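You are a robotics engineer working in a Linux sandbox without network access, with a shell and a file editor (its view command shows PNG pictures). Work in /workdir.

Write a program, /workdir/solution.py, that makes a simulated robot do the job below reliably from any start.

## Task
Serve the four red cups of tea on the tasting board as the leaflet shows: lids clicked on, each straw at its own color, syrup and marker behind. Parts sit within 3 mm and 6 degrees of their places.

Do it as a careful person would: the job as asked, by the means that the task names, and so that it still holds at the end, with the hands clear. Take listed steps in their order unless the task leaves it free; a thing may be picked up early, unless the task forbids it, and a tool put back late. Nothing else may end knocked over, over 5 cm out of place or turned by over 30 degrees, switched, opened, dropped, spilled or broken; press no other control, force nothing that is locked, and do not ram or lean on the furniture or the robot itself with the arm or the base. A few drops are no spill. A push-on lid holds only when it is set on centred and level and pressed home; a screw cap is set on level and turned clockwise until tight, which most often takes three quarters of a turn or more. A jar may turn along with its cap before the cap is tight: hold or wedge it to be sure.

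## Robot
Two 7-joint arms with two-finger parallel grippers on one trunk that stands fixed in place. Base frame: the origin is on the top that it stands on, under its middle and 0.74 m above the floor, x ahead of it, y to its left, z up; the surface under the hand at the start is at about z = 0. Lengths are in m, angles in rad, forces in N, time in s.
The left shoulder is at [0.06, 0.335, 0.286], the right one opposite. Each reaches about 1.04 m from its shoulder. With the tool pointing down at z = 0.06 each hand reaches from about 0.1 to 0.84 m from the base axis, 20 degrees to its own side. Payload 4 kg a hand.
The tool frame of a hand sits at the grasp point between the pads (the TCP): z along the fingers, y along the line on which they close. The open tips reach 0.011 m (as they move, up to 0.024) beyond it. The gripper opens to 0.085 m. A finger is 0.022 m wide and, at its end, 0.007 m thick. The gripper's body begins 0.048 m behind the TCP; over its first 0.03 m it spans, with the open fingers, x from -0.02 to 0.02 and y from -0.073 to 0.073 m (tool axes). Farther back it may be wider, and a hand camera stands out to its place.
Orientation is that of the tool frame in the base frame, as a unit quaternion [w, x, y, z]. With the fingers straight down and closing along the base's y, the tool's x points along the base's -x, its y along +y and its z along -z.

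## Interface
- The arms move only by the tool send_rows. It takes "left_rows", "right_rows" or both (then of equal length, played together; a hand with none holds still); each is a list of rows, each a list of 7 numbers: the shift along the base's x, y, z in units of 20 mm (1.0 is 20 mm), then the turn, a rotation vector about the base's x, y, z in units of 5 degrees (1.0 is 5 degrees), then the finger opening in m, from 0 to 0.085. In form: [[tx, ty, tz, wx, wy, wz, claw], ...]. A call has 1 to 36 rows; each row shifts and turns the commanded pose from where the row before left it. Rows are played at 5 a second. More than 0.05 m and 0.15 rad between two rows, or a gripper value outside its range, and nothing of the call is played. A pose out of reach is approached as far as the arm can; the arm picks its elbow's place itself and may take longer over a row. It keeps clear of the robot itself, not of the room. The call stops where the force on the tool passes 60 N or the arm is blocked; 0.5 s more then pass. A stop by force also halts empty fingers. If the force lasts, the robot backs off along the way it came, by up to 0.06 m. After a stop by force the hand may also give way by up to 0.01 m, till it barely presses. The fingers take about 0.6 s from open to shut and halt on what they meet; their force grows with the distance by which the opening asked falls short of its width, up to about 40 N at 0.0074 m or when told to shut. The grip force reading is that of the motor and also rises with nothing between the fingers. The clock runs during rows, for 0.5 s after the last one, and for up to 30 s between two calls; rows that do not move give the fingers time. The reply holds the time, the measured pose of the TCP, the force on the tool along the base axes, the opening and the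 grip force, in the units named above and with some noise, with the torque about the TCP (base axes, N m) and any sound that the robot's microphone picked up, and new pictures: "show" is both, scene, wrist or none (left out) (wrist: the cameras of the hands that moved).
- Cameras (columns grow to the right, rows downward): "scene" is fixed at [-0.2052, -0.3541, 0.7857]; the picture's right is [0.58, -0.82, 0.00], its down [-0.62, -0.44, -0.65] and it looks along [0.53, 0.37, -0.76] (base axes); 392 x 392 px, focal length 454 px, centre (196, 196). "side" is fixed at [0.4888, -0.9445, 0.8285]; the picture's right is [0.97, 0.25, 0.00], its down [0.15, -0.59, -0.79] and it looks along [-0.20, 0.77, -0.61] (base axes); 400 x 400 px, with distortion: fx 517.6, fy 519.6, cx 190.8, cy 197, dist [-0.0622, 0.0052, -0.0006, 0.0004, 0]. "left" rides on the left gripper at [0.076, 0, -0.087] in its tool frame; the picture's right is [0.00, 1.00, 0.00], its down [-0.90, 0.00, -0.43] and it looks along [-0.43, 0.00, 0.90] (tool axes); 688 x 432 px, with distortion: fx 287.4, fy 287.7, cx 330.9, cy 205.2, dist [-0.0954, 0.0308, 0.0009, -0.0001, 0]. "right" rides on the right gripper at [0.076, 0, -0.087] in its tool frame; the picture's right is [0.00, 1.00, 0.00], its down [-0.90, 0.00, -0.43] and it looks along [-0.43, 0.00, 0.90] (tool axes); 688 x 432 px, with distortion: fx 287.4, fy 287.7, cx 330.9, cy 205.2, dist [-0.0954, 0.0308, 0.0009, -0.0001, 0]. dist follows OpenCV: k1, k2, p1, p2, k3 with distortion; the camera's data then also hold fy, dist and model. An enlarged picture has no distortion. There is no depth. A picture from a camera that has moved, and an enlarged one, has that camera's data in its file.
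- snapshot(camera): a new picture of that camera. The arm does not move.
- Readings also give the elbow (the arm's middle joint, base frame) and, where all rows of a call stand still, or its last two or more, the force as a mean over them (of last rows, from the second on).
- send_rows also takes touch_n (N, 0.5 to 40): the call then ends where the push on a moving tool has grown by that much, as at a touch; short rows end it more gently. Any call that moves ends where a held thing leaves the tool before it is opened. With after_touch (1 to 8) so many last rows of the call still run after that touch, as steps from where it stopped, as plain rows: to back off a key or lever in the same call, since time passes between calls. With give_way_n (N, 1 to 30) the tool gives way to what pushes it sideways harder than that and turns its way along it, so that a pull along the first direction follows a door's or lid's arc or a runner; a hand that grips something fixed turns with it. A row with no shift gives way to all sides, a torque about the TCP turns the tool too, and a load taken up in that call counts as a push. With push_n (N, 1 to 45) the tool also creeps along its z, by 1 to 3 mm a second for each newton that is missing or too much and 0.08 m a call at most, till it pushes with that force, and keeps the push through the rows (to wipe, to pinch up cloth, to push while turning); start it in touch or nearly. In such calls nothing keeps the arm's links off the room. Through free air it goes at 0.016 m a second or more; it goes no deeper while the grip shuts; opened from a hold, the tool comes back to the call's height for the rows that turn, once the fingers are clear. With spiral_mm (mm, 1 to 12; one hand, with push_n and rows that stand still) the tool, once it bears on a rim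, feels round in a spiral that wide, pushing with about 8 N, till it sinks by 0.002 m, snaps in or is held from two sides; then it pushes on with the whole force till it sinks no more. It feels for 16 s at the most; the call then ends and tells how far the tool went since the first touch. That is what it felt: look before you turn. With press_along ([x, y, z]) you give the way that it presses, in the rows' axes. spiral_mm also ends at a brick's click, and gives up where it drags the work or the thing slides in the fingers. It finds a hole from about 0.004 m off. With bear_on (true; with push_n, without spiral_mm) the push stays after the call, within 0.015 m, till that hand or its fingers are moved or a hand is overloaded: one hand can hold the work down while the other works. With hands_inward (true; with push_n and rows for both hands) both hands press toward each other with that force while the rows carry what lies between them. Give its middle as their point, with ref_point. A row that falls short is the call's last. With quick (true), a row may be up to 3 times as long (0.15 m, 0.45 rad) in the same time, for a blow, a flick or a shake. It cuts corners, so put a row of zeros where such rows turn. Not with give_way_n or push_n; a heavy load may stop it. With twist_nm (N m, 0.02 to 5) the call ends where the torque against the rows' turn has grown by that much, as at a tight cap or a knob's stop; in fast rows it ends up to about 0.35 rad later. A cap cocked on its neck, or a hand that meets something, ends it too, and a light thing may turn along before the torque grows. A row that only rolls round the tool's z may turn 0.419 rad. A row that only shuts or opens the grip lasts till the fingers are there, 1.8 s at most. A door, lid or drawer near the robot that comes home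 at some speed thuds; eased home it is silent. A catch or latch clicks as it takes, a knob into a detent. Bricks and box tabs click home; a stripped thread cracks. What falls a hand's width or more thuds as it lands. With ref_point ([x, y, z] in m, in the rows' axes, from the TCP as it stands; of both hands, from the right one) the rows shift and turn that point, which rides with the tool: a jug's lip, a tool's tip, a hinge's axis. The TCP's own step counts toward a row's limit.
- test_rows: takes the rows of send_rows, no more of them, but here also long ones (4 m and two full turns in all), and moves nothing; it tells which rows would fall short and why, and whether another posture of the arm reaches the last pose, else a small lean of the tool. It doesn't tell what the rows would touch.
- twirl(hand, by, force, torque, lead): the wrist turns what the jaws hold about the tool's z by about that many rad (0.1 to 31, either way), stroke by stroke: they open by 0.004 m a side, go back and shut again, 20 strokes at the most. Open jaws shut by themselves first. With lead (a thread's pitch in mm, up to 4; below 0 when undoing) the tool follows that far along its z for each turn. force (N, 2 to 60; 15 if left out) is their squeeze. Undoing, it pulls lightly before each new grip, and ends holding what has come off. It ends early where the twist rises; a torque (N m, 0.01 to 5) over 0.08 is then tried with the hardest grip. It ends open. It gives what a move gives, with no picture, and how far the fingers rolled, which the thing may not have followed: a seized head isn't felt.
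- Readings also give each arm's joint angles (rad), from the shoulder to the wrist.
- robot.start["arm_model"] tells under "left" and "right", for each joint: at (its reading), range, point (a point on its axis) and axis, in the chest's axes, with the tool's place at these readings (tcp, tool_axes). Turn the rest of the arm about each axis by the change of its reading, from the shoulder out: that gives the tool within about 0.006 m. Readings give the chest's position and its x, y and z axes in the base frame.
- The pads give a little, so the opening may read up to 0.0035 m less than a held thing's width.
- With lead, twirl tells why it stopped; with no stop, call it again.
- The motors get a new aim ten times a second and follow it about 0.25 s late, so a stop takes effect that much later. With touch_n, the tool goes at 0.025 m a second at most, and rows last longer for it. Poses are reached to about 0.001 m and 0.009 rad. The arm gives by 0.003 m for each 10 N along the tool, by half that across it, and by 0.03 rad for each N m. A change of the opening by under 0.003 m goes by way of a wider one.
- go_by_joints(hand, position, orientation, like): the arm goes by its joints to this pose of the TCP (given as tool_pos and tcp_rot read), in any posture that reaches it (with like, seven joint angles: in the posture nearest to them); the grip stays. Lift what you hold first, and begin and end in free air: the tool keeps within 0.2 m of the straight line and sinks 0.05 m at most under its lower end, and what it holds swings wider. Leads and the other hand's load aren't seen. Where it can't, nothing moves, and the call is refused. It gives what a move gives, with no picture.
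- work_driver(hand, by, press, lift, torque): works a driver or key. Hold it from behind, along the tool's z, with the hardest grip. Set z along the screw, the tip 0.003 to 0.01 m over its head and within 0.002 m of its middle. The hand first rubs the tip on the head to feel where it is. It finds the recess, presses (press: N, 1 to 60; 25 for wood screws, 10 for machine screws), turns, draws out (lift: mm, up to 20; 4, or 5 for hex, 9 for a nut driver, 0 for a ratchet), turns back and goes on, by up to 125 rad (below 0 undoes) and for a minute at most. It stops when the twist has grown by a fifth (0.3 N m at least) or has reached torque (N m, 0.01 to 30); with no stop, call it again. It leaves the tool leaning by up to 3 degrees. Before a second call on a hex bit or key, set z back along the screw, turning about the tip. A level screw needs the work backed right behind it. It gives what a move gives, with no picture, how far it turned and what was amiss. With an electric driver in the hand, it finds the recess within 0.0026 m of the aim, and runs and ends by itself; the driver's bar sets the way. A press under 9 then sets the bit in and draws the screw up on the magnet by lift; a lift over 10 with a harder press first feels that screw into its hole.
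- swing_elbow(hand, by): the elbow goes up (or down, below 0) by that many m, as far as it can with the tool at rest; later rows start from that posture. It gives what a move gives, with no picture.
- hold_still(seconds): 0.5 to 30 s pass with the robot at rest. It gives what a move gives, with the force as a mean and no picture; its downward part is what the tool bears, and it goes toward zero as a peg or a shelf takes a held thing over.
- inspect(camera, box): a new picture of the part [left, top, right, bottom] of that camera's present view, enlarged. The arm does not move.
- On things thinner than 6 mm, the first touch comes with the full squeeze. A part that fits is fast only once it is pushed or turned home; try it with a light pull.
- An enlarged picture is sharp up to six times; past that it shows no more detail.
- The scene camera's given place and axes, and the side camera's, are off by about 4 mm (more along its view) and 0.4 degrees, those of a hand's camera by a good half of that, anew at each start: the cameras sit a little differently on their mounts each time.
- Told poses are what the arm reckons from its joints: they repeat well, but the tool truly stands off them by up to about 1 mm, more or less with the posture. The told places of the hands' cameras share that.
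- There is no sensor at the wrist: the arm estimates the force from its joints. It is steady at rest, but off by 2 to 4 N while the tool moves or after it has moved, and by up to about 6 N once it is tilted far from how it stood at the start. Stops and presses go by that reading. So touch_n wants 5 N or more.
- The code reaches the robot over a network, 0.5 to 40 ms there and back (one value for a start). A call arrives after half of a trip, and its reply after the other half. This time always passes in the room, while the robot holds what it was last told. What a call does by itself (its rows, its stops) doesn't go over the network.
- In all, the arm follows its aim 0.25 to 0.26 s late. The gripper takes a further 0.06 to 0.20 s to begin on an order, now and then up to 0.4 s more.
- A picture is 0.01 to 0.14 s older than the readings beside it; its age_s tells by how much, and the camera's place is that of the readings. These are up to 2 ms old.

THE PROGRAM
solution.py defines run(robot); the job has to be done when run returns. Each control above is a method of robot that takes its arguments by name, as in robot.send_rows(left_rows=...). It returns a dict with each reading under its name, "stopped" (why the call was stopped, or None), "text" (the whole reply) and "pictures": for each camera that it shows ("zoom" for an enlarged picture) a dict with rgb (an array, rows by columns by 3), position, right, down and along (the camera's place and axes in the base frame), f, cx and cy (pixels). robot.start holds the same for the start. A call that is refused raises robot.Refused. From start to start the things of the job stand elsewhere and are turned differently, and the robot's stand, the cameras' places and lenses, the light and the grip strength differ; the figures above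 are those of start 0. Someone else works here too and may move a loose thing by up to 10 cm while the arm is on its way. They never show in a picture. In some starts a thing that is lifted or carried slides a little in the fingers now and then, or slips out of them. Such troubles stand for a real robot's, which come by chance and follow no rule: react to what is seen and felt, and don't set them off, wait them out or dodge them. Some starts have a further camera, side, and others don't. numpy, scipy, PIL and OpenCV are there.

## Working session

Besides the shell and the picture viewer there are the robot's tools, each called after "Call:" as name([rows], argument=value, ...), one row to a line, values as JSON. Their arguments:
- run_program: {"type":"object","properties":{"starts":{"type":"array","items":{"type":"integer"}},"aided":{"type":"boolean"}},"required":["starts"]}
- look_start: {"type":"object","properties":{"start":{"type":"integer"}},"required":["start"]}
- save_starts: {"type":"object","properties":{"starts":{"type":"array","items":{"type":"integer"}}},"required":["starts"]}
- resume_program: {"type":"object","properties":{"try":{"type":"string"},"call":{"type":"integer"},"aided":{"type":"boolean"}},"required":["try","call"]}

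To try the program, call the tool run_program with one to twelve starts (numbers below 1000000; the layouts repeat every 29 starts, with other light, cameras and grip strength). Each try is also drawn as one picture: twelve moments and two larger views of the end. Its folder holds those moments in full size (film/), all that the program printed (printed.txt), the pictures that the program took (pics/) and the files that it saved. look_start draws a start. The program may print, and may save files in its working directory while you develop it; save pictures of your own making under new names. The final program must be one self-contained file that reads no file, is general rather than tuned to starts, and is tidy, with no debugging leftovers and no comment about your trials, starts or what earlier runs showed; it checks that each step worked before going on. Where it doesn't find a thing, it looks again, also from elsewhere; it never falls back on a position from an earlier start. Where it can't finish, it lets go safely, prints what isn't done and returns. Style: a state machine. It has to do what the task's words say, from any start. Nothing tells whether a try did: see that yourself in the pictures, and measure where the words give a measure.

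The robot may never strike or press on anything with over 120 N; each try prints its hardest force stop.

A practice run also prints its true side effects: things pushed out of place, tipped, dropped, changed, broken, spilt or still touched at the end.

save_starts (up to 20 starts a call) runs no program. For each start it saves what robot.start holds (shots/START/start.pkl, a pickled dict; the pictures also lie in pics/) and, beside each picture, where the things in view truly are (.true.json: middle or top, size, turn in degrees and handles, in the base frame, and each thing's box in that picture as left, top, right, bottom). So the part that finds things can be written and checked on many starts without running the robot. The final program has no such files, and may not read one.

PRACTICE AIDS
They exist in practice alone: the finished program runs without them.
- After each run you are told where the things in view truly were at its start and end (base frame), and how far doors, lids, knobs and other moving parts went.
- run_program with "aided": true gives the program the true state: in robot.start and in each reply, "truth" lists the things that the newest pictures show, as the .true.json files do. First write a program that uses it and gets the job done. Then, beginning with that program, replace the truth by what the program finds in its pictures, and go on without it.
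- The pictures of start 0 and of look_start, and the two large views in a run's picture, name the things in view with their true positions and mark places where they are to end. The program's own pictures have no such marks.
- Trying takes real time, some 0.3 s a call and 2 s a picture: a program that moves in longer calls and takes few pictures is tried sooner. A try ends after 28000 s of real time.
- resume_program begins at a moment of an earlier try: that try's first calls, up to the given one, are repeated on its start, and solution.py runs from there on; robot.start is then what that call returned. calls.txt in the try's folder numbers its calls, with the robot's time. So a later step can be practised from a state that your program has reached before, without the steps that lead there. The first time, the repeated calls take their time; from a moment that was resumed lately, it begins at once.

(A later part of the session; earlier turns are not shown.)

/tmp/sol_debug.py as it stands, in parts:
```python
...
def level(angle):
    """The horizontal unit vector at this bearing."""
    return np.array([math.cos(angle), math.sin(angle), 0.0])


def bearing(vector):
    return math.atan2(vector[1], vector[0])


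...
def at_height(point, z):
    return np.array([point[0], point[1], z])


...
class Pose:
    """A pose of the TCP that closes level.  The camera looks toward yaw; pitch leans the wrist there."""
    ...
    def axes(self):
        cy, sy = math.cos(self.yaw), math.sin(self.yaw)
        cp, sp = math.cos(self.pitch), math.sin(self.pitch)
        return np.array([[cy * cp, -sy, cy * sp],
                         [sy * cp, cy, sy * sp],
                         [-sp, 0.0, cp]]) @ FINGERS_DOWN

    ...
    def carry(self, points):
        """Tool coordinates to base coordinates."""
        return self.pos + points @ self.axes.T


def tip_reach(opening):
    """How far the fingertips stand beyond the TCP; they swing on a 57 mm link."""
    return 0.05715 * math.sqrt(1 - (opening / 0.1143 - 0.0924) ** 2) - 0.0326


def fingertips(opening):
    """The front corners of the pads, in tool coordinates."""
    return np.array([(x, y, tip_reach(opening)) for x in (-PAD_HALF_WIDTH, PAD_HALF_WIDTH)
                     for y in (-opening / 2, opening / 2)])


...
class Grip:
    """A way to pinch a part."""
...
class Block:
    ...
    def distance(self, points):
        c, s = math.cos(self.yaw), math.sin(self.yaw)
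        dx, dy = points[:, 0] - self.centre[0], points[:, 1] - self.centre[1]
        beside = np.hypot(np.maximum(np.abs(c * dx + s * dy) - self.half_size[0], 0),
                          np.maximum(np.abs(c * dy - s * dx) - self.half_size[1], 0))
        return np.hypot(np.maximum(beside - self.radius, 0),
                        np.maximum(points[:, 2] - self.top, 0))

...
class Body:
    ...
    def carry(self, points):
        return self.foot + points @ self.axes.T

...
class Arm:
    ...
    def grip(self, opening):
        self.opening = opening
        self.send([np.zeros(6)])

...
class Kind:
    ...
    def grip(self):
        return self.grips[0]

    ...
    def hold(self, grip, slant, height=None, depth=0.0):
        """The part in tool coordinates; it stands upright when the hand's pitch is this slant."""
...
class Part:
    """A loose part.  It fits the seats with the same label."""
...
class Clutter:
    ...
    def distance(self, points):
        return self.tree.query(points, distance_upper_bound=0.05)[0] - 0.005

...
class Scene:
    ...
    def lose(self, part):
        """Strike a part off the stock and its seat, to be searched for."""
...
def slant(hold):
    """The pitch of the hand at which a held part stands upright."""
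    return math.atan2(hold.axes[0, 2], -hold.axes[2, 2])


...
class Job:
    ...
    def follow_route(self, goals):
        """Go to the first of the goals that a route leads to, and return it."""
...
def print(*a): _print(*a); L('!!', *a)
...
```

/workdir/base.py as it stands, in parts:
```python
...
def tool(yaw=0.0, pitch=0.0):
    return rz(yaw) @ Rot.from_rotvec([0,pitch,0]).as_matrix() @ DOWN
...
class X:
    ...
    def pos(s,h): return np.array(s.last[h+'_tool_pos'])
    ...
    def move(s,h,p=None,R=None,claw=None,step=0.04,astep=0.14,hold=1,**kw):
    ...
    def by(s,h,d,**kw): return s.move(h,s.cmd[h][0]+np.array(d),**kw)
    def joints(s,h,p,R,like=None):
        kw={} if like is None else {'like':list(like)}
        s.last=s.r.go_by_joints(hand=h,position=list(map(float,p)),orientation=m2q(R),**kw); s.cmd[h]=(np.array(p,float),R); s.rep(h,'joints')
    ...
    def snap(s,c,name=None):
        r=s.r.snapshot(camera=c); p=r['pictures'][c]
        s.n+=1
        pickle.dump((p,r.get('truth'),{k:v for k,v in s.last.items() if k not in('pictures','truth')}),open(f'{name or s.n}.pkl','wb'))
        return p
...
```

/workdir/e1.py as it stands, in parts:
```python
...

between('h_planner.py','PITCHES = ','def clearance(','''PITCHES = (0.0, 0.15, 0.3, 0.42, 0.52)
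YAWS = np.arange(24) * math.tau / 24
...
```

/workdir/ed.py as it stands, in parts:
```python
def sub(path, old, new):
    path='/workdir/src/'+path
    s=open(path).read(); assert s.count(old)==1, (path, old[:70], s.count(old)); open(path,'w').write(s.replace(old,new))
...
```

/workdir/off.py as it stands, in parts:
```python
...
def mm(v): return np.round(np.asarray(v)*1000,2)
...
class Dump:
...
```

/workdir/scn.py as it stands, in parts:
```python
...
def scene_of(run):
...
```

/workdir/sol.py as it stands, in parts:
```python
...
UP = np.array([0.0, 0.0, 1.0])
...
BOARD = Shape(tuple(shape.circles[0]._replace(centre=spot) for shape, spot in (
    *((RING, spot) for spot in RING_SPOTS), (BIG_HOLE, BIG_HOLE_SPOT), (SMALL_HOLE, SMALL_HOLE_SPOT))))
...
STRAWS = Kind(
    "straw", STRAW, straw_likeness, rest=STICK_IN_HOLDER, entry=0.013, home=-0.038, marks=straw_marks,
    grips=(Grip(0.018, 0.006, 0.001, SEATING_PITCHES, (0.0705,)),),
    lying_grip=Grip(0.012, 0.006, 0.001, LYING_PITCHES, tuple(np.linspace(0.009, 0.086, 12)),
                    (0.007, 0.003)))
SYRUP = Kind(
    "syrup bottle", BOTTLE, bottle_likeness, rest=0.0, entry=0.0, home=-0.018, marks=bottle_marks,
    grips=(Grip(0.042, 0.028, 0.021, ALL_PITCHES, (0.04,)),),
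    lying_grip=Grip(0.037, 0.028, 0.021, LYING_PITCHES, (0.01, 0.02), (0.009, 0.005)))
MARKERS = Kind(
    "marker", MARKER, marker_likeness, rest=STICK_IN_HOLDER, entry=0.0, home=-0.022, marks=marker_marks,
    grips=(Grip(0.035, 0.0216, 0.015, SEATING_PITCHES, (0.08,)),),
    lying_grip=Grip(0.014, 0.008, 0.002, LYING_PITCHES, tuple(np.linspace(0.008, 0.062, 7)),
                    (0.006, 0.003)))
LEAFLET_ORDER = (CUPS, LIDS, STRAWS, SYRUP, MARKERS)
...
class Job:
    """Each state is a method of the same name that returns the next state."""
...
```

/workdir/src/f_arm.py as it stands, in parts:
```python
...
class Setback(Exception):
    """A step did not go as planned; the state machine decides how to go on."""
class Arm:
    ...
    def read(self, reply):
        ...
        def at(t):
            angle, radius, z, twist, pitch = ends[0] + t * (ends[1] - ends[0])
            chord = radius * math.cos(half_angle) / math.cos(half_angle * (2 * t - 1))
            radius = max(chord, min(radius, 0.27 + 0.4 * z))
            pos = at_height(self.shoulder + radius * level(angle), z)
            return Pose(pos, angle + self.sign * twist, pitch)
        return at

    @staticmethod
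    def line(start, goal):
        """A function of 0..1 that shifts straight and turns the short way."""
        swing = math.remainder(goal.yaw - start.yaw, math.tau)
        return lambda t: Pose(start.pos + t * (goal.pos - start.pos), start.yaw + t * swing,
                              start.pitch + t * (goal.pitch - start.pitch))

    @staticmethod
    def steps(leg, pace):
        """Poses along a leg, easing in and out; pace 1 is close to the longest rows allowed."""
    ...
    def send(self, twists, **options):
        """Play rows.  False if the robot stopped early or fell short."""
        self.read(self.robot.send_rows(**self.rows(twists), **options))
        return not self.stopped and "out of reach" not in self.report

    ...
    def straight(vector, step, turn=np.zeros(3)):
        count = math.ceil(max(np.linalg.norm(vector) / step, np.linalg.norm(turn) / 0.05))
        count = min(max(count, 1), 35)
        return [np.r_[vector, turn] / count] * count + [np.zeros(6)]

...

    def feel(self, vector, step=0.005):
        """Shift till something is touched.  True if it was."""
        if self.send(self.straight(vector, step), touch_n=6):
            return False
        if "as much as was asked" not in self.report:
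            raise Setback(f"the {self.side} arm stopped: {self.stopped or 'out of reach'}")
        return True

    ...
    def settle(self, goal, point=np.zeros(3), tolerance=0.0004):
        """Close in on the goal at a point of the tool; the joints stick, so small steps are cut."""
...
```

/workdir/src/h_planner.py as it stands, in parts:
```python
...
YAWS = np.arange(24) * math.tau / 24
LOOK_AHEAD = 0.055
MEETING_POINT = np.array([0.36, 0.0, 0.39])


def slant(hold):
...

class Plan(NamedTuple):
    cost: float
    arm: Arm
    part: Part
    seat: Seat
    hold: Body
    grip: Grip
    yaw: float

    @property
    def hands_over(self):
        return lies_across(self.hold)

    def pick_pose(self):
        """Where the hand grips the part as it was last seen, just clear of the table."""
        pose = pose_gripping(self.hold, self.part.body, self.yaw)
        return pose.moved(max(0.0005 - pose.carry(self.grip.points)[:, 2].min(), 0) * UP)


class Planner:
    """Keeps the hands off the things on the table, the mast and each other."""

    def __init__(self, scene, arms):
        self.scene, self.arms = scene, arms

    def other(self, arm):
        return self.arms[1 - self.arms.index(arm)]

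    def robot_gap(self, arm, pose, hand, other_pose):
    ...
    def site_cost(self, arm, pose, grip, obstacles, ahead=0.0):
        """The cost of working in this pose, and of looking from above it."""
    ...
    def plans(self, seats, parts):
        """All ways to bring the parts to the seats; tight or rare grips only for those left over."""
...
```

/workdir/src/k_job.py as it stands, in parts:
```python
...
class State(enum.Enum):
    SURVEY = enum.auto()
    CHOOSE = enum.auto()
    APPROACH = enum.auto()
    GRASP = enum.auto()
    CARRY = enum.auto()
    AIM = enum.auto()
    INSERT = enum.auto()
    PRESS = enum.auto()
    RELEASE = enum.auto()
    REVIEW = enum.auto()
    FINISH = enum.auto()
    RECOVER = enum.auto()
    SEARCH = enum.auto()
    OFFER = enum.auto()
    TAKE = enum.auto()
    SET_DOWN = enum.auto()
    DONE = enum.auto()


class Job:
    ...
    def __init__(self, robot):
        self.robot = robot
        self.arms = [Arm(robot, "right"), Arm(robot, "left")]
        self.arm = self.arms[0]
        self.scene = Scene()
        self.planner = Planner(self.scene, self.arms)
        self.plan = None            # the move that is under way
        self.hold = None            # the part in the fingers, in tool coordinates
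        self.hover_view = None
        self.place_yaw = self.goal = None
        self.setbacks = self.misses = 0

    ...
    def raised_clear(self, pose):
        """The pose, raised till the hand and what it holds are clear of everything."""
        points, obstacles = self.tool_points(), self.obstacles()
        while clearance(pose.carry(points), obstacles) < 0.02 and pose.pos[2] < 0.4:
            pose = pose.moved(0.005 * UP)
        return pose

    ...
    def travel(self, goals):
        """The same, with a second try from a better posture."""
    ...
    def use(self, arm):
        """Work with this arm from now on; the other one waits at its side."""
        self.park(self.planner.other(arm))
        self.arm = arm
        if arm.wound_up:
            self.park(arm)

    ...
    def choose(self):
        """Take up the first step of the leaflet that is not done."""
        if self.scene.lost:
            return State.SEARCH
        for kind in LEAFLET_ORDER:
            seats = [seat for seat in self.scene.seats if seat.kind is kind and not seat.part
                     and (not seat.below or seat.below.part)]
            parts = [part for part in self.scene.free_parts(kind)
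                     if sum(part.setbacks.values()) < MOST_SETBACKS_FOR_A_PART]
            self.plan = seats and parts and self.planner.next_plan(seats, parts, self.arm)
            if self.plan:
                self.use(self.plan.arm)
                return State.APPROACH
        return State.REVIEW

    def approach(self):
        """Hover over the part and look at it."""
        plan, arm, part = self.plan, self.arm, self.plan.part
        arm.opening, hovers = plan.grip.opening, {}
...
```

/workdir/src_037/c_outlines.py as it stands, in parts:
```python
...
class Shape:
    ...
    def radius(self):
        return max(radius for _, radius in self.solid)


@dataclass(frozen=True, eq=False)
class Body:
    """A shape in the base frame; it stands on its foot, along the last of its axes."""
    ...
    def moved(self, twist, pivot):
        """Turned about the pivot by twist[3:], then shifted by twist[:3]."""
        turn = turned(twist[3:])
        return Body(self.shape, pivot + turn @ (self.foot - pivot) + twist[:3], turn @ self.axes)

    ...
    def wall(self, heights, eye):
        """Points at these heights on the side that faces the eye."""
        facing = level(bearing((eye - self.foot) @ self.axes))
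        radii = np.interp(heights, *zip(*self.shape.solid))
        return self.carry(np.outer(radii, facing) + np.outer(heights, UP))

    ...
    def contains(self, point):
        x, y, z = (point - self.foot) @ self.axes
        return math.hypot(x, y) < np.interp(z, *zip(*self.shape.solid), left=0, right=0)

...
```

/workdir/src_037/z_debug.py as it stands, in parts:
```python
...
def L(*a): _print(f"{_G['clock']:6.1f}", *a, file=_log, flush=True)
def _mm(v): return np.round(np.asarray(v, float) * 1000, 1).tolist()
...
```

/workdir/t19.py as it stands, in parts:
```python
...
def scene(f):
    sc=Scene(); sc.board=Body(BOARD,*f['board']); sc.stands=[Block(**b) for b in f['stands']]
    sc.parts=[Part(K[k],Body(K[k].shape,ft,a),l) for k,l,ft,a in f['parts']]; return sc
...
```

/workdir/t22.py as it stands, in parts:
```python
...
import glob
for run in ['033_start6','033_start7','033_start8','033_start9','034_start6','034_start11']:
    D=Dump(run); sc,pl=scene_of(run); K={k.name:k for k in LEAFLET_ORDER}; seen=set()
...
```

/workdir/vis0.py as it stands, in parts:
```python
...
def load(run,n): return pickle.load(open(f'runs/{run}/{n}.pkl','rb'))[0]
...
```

```bash
cd /workdir; cut -c1-260 runs/046_start72/log.txt; cat > pv.py <<'E'
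import sys,pickle,numpy as np,cv2
run=sys.argv[1]; ims=[]
for n in sys.argv[2:]:
    p,t,_=pickle.load(open(f'runs/{run}/{n}.pkl','rb')); ims.append(p['rgb'][...,::-1])
    print(n,[(np.round(x['centre'],4).tolist(),x.get('tilt')) for x in t or [] if 'straw' in x['name'] and x['centre'][2]<0.03])
while len(ims)%2: ims.append(ims[0]*0)
cv2.imwrite('a.png',cv2.resize(np.vstack([np.hstack(ims[i:i+2]) for i in range(0,len(ims),2)]),None,fx=0.8,fy=0.8))
E
python3 pv.py 046_start72 a b c f
```

```text
r  at [300.4  -0.2 219. ] e [ 0.4 -0.2 -1. ] [ 1. -4.  1.] F [-3.1, 0.2, 0.4] w 0.0 30.0 q [ 1.63  0.44  0.98  1.79 -0.4   1.13 -3.06] t 493.3 []
r  at [282.4  52.3 202.4] e [0. 0. 0.] [0. 0. 0.] F [-3.9, -1.2, -0.8] w 0.0 30.6 q [ 1.84  1.12  1.84  1.72 -1.08  1.74 -3.05] t 494.9 ["right hand out of reach, approached as far as the arm can: row 5 (row 5: the arm would meet the robot's body; short by 0.0
r  at [282.2  52.9 198.7] e [0. 0. 0.] [0. 0. 0.] F [-3.1, -0.8, 0.6] w 0.0 30.3 q [ 1.84  1.13  1.83  1.72 -1.09  1.73 -3.05] t 495.6 ["right hand out of reach, approached as far as the arm can: row 1 (row 1: the arm would meet the robot's body; short by 0.01
r {'touch_n': 6} at [282.3  52.9 198.9] e [0. 0. 0.] [0. 0. 0.] F [-3.2, -1.1, 0.6] w 0.0 30.0 q [ 1.84  1.12  1.83  1.72 -1.09  1.73 -3.05] t 496.3 ["right hand out of reach, approached as far as the arm can: row 1 (row 1: the arm would meet the robot's body;
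r {'push_n': 8} at [282.8   2.9 169.5] e [0. 0. 0.] [0. 0. 0.] F [-3.8, 0.1, 0.6] w 0.0 29.7 q [ 1.85  1.09  1.79  1.91 -1.05  1.6  -2.91] t 499.0 []
r {'push_n': 8} at [282.3 -46.4 137.6] e [0. 0. 0.] [0. 0. 0.] F [-1.7, 0.1, 2.0] w 0.0 29.8 q [ 1.82  1.09  1.77  2.08 -1.06  1.5  -2.74] t 501.8 []
r {'push_n': 8} at [282.5 -86.1 124.7] e [0. 0. 0.] [0. 0. 0.] F [-2.8, 0.6, 1.2] w 0.0 30.7 q [ 1.78  1.07  1.77  2.18 -1.06  1.44 -2.61] t 504.3 []
r  at [282.2 -87.1 224.8] e [-0.3 -1.   0.1] [0. 0. 0.] F [-2.8, -0.5, 1.1] w 0.0 30.1 q [ 1.85  0.93  1.96  2.02 -0.84  1.59 -2.73] t 507.0 []
a [([0.287, 0.064, 0.003], 90)]
b [([0.287, 0.064, 0.003], 90)]
c [([0.287, 0.064, 0.003], 90)]
f [([0.287, 0.064, 0.003], 90)]
```

View /workdir/a.png

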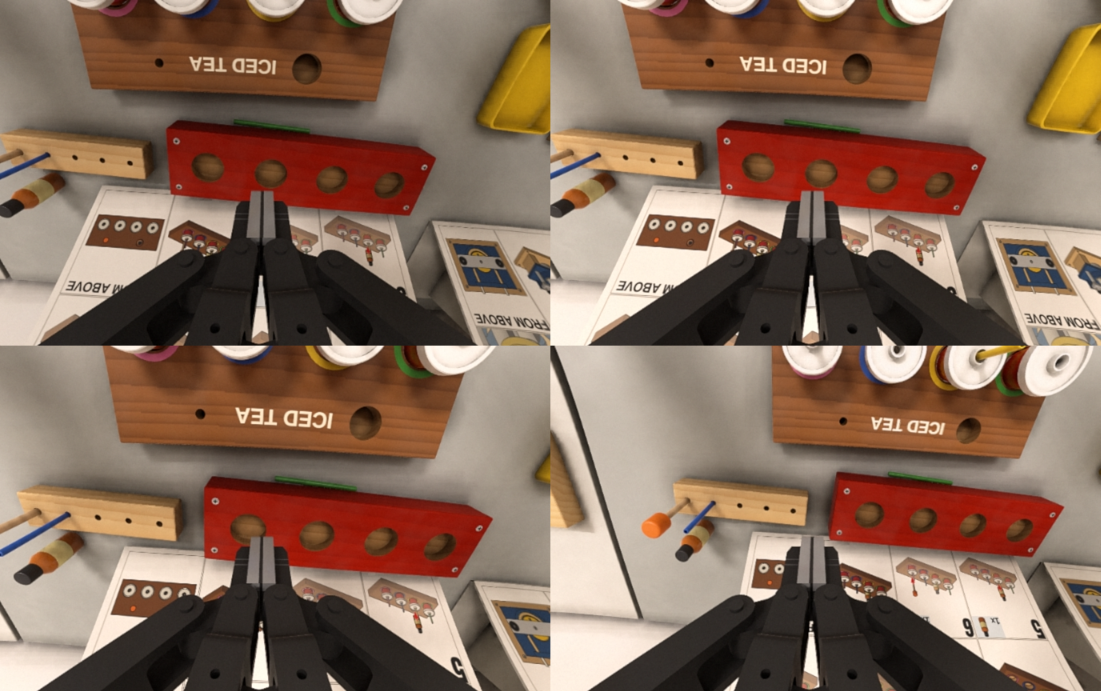

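```bash
cd /workdir; cat > exp6.py <<'E'
def run(robot):
    x=X(robot); h='right'
    x.move(h,[0.33,-0.05,0.3],claw=0.0)
    x.joints(h,[0.2779,0.064,0.28],tool(np.pi),like=[1.0,0.3,0,1.4,0,1.4,0.5])
    x.move(h,[0.2779,0.064,0.045],step=0.02); x.snap(h,'a')
    x.move(h,[0.2779,0.064,0.026],step=0.003,touch_n=6); x.snap(h,'b')
    x.by(h,[0,-0.05,0],step=0.005,push_n=8); x.snap(h,'c')
    x.by(h,[0,-0.05,0],step=0.005,push_n=8); x.snap(h,'d')
    x.by(h,[0,-0.04,0],step=0.005,push_n=8); x.snap(h,'e')
    x.by(h,[0,0,0.1],step=0.01); x.snap(h,'f')
E
cat base.py exp6.py > solution.py
```

```text
(no output)
```

Call:
resume_program(try="045_start72", call=348, aided=true)

```text
start 72: the program ran to its end; ended at 509 s after 14 calls; force stops 0; side effects: none; picture: runs/047_start72/film.png
truly, at the start (base frame, m): tasting board middle [0.178, 0.012, 0.016], turned -86.0 degrees; sample cup middle [0.335, 0.218, 0.049], turned -90.0 degrees; reusable straw middle [0.345, -0.18, 0.055], turned -90.0 degrees; sample cup middle [0.335, 0.143, 0.049], turned -90.0 degrees; reusable straw middle [0.345, -0.108, 0.055], turned -90.0 degrees; sample cup middle [0.335, 0.068, 0.049], turned -90.0 degrees; reusable straw middle [0.345, -0.216, 0.055], turned -90.0 degrees; sample cup middle [0.336, -0.008, 0.049], turned -90.0 degrees; reusable straw middle [0.345, -0.144, 0.055], turned -90.0 degrees; syrup bottle middle [0.401, -0.242, 0.038], turned 14.0 degrees; order marker middle [0.345, -0.252, 0.057], turned -90.0 degrees; cup lid middle [0.159, -0.263, 0.007], turned -96.0 degrees; cup lid middle [0.154, 0.241, 0.007], turned 15.0 degrees; cup lid middle [0.249, -0.221, 0.007], turned -107.0 degrees; cup lid middle [0.251, 0.266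, 0.007], turned -115.0 degrees; leaflet middle [0.485, 0.046, 0.133], turned -88.0 degrees
truly, at the end (base frame, m): tasting board middle [0.178, 0.012, 0.016], turned -86.0 degrees; sample cup middle [0.145, 0.124, 0.043], turned 150.0 degrees; reusable straw middle [0.288, -0.03, 0.003], turned -180.0 degrees; sample cup middle [0.15, 0.049, 0.043], turned -152.0 degrees; reusable straw middle [0.15, 0.049, 0.071], turned -120.0 degrees; sample cup middle [0.155, -0.027, 0.043], turned -130.0 degrees; reusable straw middle [0.345, -0.216, 0.055], turned -90.0 degrees; sample cup middle [0.158, -0.102, 0.043], turned -153.0 degrees; reusable straw middle [0.158, -0.102, 0.071], turned 180.0 degrees; syrup bottle middle [0.401, -0.242, 0.038], turned 14.0 degrees; order marker middle [0.345, -0.252, 0.057], turned -90.0 degrees; cup lid middle [0.155, -0.027, 0.068], turned -52.0 degrees; cup lid middle [0.145, 0.124, 0.068], turned 30.0 degrees; cup lid middle [0.158, -0.102, 0.068], turned -45.0 degrees; cup lid middle [0.15, 0.049, 0.068], turned 170.0 degrees; leaflet middle [0.485, 0.046, 0.133], turned -88.0 degrees
```

```bash
cd /workdir; cut -c1-200 runs/047_start72/log.txt; python3 pv.py 047_start72 a b c d e f
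```

```text
r  at [330.3 -50.5 299.7] e [ 0.3 -0.5 -0.3] [-4.  6. -0.] F [-3.2, 0.1, 1.3] w 0.0 30.4 q [ 0.96  0.21  0.19  1.65 -0.04  1.29 -0.61] t 490.1 []
r joints at [278.   64.1 280. ] e [0.1 0.1 0. ] [2. 4. 0.] F [-2.9, -0.9, -0.1] w 0.0 30.2 q [ 1.75  0.51  1.1   1.52 -0.46  1.39 -0.62] t 493.0 []
r  at [278.   63.7  44.7] e [ 0.1 -0.3 -0.3] [2. 4. 0.] F [-3.0, -0.4, 1.7] w 0.0 30.3 q [ 1.58  0.82  0.82  1.86 -0.81  0.84 -0.34] t 496.1 []
r {'touch_n': 6} at [278.5  63.7  29.8] e [ 0.6 -0.3  0. ] [2. 4. 0.] F [-3.4, 1.1, 2.2] w 0.0 27.2 q [ 1.56  0.85  0.79  1.86 -0.84  0.8  -0.32] t 498.3 ["stopped in row 8 (right hand): the force on 
r {'push_n': 8} at [278.7  16.8  29.5] e [0. 0. 0.] [0. 0. 0.] F [-3.0, 3.5, 7.2] w 0.0 27.6 q [ 1.51  0.78  0.76  2.01 -0.86  0.7  -0.19] t 501.0 []
r {'push_n': 8} at [279.  -34.6  29.8] e [0. 0. 0.] [0. 0. 0.] F [-2.9, 1.6, 8.1] w 0.0 27.9 q [ 1.43  0.72  0.72  2.14 -0.88  0.6  -0.06] t 503.7 []
r {'push_n': 8} at [278.9 -75.1  29.6] e [0. 0. 0.] [0. 0. 0.] F [-2.4, 2.0, 7.5] w 0.0 27.6 q [ 1.34  0.67  0.68  2.25 -0.91  0.52  0.06] t 506.1 []
r  at [278.7 -77.  127.1] e [-0.2 -1.9 -2.5] [-6.  6.  0.] F [-3.7, -1.1, -0.5] w 0.0 30.3 q [ 1.58  0.47  0.98  2.15 -0.56  0.8  -0.24] t 508.8 []
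a [([0.287, 0.064, 0.003], 90)]
b [([0.287, 0.064, 0.003], 90)]
c [([0.288, 0.03, 0.003], 90)]
d [([0.288, -0.006, 0.003], 90)]
e [([0.288, -0.029, 0.003], 90)]
f [([0.288, -0.03, 0.003], 90)]
```

View /workdir/a.png

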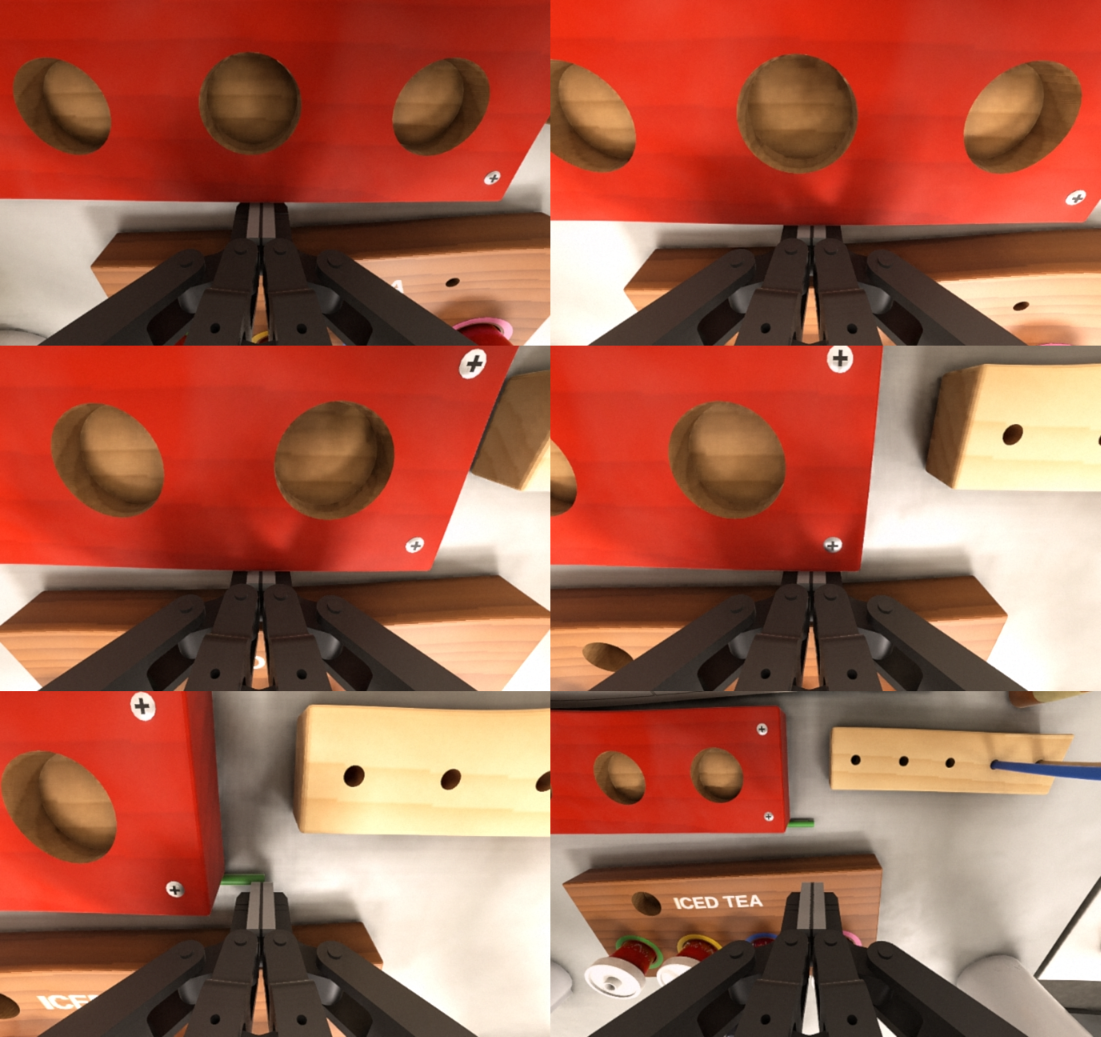

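```bash
cd /workdir; cp -r src src_045; cat > e2.py <<'E'
from ed import *
sub('h_planner.py','''class Planner:
    """Keeps''','''class Drag(NamedTuple):
    """The shut fingertips go onto a lying part in this pose and slide it by the shift."""
    cost: float
    arm: Arm
    part: Part
    pose: Pose
    shift: np.ndarray


class Planner:
    """Keeps''')
sub('h_planner.py','''MEETING_POINT = np.array([0.36, 0.0, 0.39])
''','''MEETING_POINT = np.array([0.36, 0.0, 0.39])
SHUT = Grip(0.0, 0.0, 0.0, (0.0,), ())
''')
sub('h_planner.py','''class Plan(NamedTuple):''','''def way_into_the_open(body, heading, obstacles):
    """The shift at this heading that gives a lying body most room, or None if none helps."""
    axis = np.linspace(body.foot, body.at(body.shape.height), 9)
    shifts = np.outer(np.arange(0, 0.23, 0.02), level(heading))
    gaps = np.array([[obstacle.distance(axis + shift) for obstacle in obstacles
                      if obstacle.top > axis[:, 2].min()] for shift in shifts])
    least = np.minimum(gaps[0].min(1), body.shape.radius + 0.005) - 0.001
    open_so_far = np.cumprod((gaps.min(2) > least).all(1))
    room = np.minimum(gaps.min(1), 0.03).mean(1) - 0.03 * np.linalg.norm(shifts, axis=1)
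    gain = (room - room[0]) * open_so_far
    return shifts[gain.argmax()] if gain.max() > 0.002 else None


class Plan(NamedTuple):''')
sub('h_planner.py','''    @staticmethod
    def offers(arm, hold):''','''    def drags(self, part, heading):
        """Ways to slide a lying part at this heading; the pads' edge will do, beside a wall."""
        body, obstacles = part.body, self.scene.obstacles(part)
        shift = way_into_the_open(body, heading, obstacles)
        for arm, turn, share, aside in itertools.product(
                self.arms if shift is not None else (), (-math.pi / 2, math.pi / 2),
                (0.2, 0.5, 0.8), (0.0, 0.006, -0.006, 0.012, -0.012)):
            height, yaw = share * body.shape.height, heading + turn
            top = body.at(height) + body.shape.radius_at(height) * UP
            pose = Pose(top + tip_reach(0.0) * UP + aside * level(yaw), yaw, 0.0)
            cost = max(self.site_cost(arm, pose.moved(done * shift), SHUT, obstacles)
                       for done in (0.0, 0.33, 0.67, 1.0))
            if cost < math.inf:
                yield Drag(cost + 600 * abs(aside) + 60 * (top - body.middle) @ level(heading)
                           + part.setbacks[arm], arm, part, pose.moved(-0.2 * aside * level(yaw)), shift)

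    def next_drag(self, parts):
        """The best way to get one of the long parts that lie out of grasp into the open."""
        for part, veer in itertools.product(parts, (0.0, 0.04, -0.04, 0.08, -0.08, 0.16, -0.16)):
            if part.body.lean > 1.0 and part.kind in (STRAWS, SYRUP, MARKERS):
                headings = bearing(part.body.axes[:, 2]) + veer + YAWS[::12]
                if drags := [drag for heading in headings for drag in self.drags(part, heading)]:
                    return min(drags, key=lambda drag: drag.cost)
        return None

    @staticmethod
    def offers(arm, hold):''')
sub('c_outlines.py','''        return max(radius for _, radius in self.solid)
''','''        return max(radius for _, radius in self.solid)

    def radius_at(self, heights):
        return np.interp(heights, *zip(*self.solid), left=0, right=0)
''')
s=open('/workdir/src/c_outlines.py').read()
print(s.count('np.interp(heights, *zip(*self.shape.solid))'))
sub('c_outlines.py','np.interp(z, *zip(*self.shape.solid), left=0, right=0)','self.shape.radius_at(z)')
s=open('/workdir/src/c_outlines.py').read().replace('np.interp(heights, *zip(*self.shape.solid))','self.shape.radius_at(heights)')
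open('/workdir/src/c_outlines.py','w').write(s)
sub('f_arm.py','''    def feel(self, vector, step=0.005):
        """Shift till something is touched.  True if it was."""
        if self.send(self.straight(vector, step), touch_n=6):''','''    def feel(self, vector, step=0.005, force=6):
        """Shift till something is touched.  True if it was."""
        if self.send(self.straight(vector, step), touch_n=force):''')
sub('k_job.py','''    SET_DOWN = enum.auto()
''','''    SET_DOWN = enum.auto()
    DRAG = enum.auto()
''')
sub('k_job.py','''        self.hover_view = None
''','''        self.dragging = self.hover_view = None
''')
sub('k_job.py','''                return State.APPROACH
        return State.REVIEW
''','''                return State.APPROACH
            self.dragging = seats and self.planner.next_drag(parts)
            if self.dragging:
                return State.DRAG
        return State.REVIEW
''')
sub('k_job.py','''

def run(robot):''','''
    def drag(self):
        """Slide a part that lies too close to something into the open, under the fingertips."""
        _, arm, part, pose, shift = self.dragging
        part.setbacks[arm] += 2
        self.use(arm)
        arm.opening = SHUT.opening
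        arm.settle(self.travel([self.raised_clear(pose.moved(0.02 * UP))]))
        self.scene.lose(part)
        arm.feel((pose.pos[2] - 0.003 - arm.pos[2]) * UP, 0.004)
        if arm.pos[2] > pose.pos[2] + 0.004:
            raise Setback(f"the fingers met something on their way onto the {part.kind.name}")
        arm.shift(-0.0015 * UP)
        start = arm.pos
        arm.feel(shift, force=12)
        part.body = replace(part.body, foot=part.body.foot + arm.pos - start)
        return State.SEARCH


def run(robot):''')
E
python3 e2.py; grep -n "\.wall(" src/*.py | head; ./build.sh src/z_debug.py; cat > t29.py <<'E'
from scn import *
import time
for run in ['045_start72','033_start6','033_start7','034_start6','034_start11']:
    D=Dump(run); sc,pl=scene_of(run); K={k.name:k for k in LEAFLET_ORDER}; seen=set()
    for c in D.d['noplan']:
        sc.board=Body(BOARD,*c['board']); sc.parts=[Part(K[k],Body(K[k].shape,f,a),l) for k,l,f,a in c['parts']]
        for s,i in zip(sc.seats,c['seated']): s.part=None if i is None else sc.parts[i]
        p=sc.parts[c['part']]; key=tuple(mm(p.body.middle).round())
        if key in seen: continue
        seen.add(key)
        sc.parts=[q for q in sc.parts if q is p or not q.fallen]
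        seats=[s for s in sc.seats if s.kind is p.kind and not s.part]
        b=min(pl.plans(seats,[p]),key=lambda x:x.cost,default=None)
        t=time.time(); d=pl.next_drag([p]); t=time.time()-t
        after=None
        if d:
            p.body=replace(p.body,foot=p.body.foot+0.7*d.shift); a=min(pl.plans(seats,[p]),key=lambda x:x.cost,default=None); after=a and round(a.cost,1)
        print(run,[int(k) for k in key],'plan',b and round(b.cost,1),'drag',d and (round(d.cost,1),d.arm.side,mm(d.pose.pos),round(d.pose.yaw,2),mm(d.shift)),'after',after,round(t,1))
E
python3 t29.py
```

```text
3
src/e_search.py:103:        return view.mean_at(view.tint(*tint), body.wall(heights, view.lens.origin))
045_start72 [287, 64, 3] plan None drag (np.float64(11.0), 'left', array([278.38,  92.45,  30.59]), np.float64(6.26), array([  -4.32, -199.95,    0.  ])) after 7.4 0.5
033_start6 [304, -166, 19] plan None drag None after None 0.1
033_start6 [294, -198, 3] plan 9.9 drag None after None 0.1
033_start7 [309, -55, 29] plan None drag (np.float64(-1.4), 'left', array([311.91, -26.62,  56.64]), np.float64(6.19), array([ -16.19, -179.27,    0.  ])) after 4.2 0.6
034_start6 [288, -6, 5] plan None drag None after None 2.5
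034_start11 [375, -71, 3] plan 11.2 drag (np.float64(4.4), 'right', array([367.31, -43.46,  30.08]), np.float64(0.27), array([-21.37,  77.09,   0.  ])) after 8.7 0.6
034_start11 [369, -122, 2] plan 9.3 drag (np.float64(3.3), 'left', array([356.  , -97.03,  29.73]), np.float64(0.48), array([-18.32,  35.56,   0.  ])) after 8.4 0.5
034_start11 [337, -131, 3] plan 7.7 drag (np.float64(1.4), 'left', array([ 336.63, -131.33,   30.31]), np.float64(6.8), array([ 29.6 , -52.19,   0.  ])) after 6.6 0.5
```

```bash
cd /workdir; sed -n 96,106p src/e_search.py; cat > src/w_slot.py <<'E'

# ---- practice only: lay straws and sticks along the walls of the board and the rack ----
_rng = np.random.default_rng(int(time.time() * 1000) % 2 ** 31)
_carry = Job.carry
def _c(self):
    part, arm, sc = self.plan.part, self.arm, self.scene
    if part.kind not in (STRAWS, MARKERS) or part in _G.setdefault('dropped', []) or len(_G['dropped']) in (2, 3) and part.kind is STRAWS: return _carry(self)
    _G['dropped'].append(part)
    for _ in range(60):
        b, side = [(sc.stands[0], -1), (sc.board_block, 1), (sc.board_block, -1)][_rng.choice(3, p=(0.5, 0.3, 0.2))]
        r = part.kind.shape.radius
        spot = at_height(b.centre + side * (b.half_size[0] + r + 0.0015) * level(b.yaw) + _rng.uniform(-0.08, 0.08) * level(b.yaw + math.pi / 2), 0.004)
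        yaw = b.yaw + _rng.choice((-1, 1)) * math.pi / 2
        pose = Pose(np.zeros(3), yaw, slant(self.hold) + 0.25); pose = pose.moved(spot - pose.carry(self.hold.foot))
        if self.planner.site_cost(arm, pose, self.plan.grip, sc.obstacles(part)) < 12 and self.follow_route([self.raised_clear(pose)]):
            arm.feel(pose.pos - arm.pos); L('   DROP', part.kind.name, _mm(spot))
            arm.grip(self.plan.grip.opening); self.robot.hold_still(seconds=1); arm.shift(0.05 * UP); arm.width = 0.0
            raise Setback('laid down')
    return _carry(self)
Job.carry = _c
MOST_SETBACKS = 16
E
./build.sh src/z_debug.py src/w_slot.py; python3 - <<'E'
import json,glob
for n in range(29):
    try: t=json.load(open(glob.glob(f'/workdir/shots/{n}/pics/*scene.true.json')[0]))
    except Exception as e: print(n,e); continue
    t=t if isinstance(t,list) else t.get('things',t)
    b=[x for x in t if 'board' in x['name']]; c=[x for x in t if x['name']=='sample cup']
    if b and c:
        g=lambda x:(x.get('centre') or x.get('middle'))
        print(n, round(g(c[0])[0]-0.043-g(b[0])[0]-0.07,3), end=' | ')
E
```

```text
    tops = np.argwhere((scores == ndimage.maximum_filter(scores, 21)) & (scores > least))
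    return [PLAN[i, j].astype(float) for i, j in sorted(tops, key=lambda t: -scores[tuple(t)])[:count]]


def bottle_paint(views, body):
    """How well one of the views shows brown glass with a pale label where the body is."""
    def shown(view, tint, heights):
        return view.mean_at(view.tint(*tint), body.wall(heights, view.lens.origin))

    return max(math.sqrt(shown(view, (10, 38, 0.5), [0.018, 0.05, 0.055])
                         * shown(view, (38, 75, 0.2), [0.029, 0.035, 0.041])) for view in views)
0 0.049 | 1 0.079 | 2 0.032 | 3 0.02 | 4 0.035 | 5 0.021 | 6 0.021 | 7 0.011 | 8 0.043 | 9 0.032 | 10 0.052 | 11 0.08 | 12 0.072 | 13 0.024 | 14 0.044 | 15 0.022 | 16 0.057 | 17 0.069 | 18 0.008 | 19 0.054 | 20 0.03 | 21 0.033 | 22 0.083 | 23 0.005 | 24 0.045 | 25 0.024 | 26 0.043 | 27 0.007 | 28 0.026 | 
```

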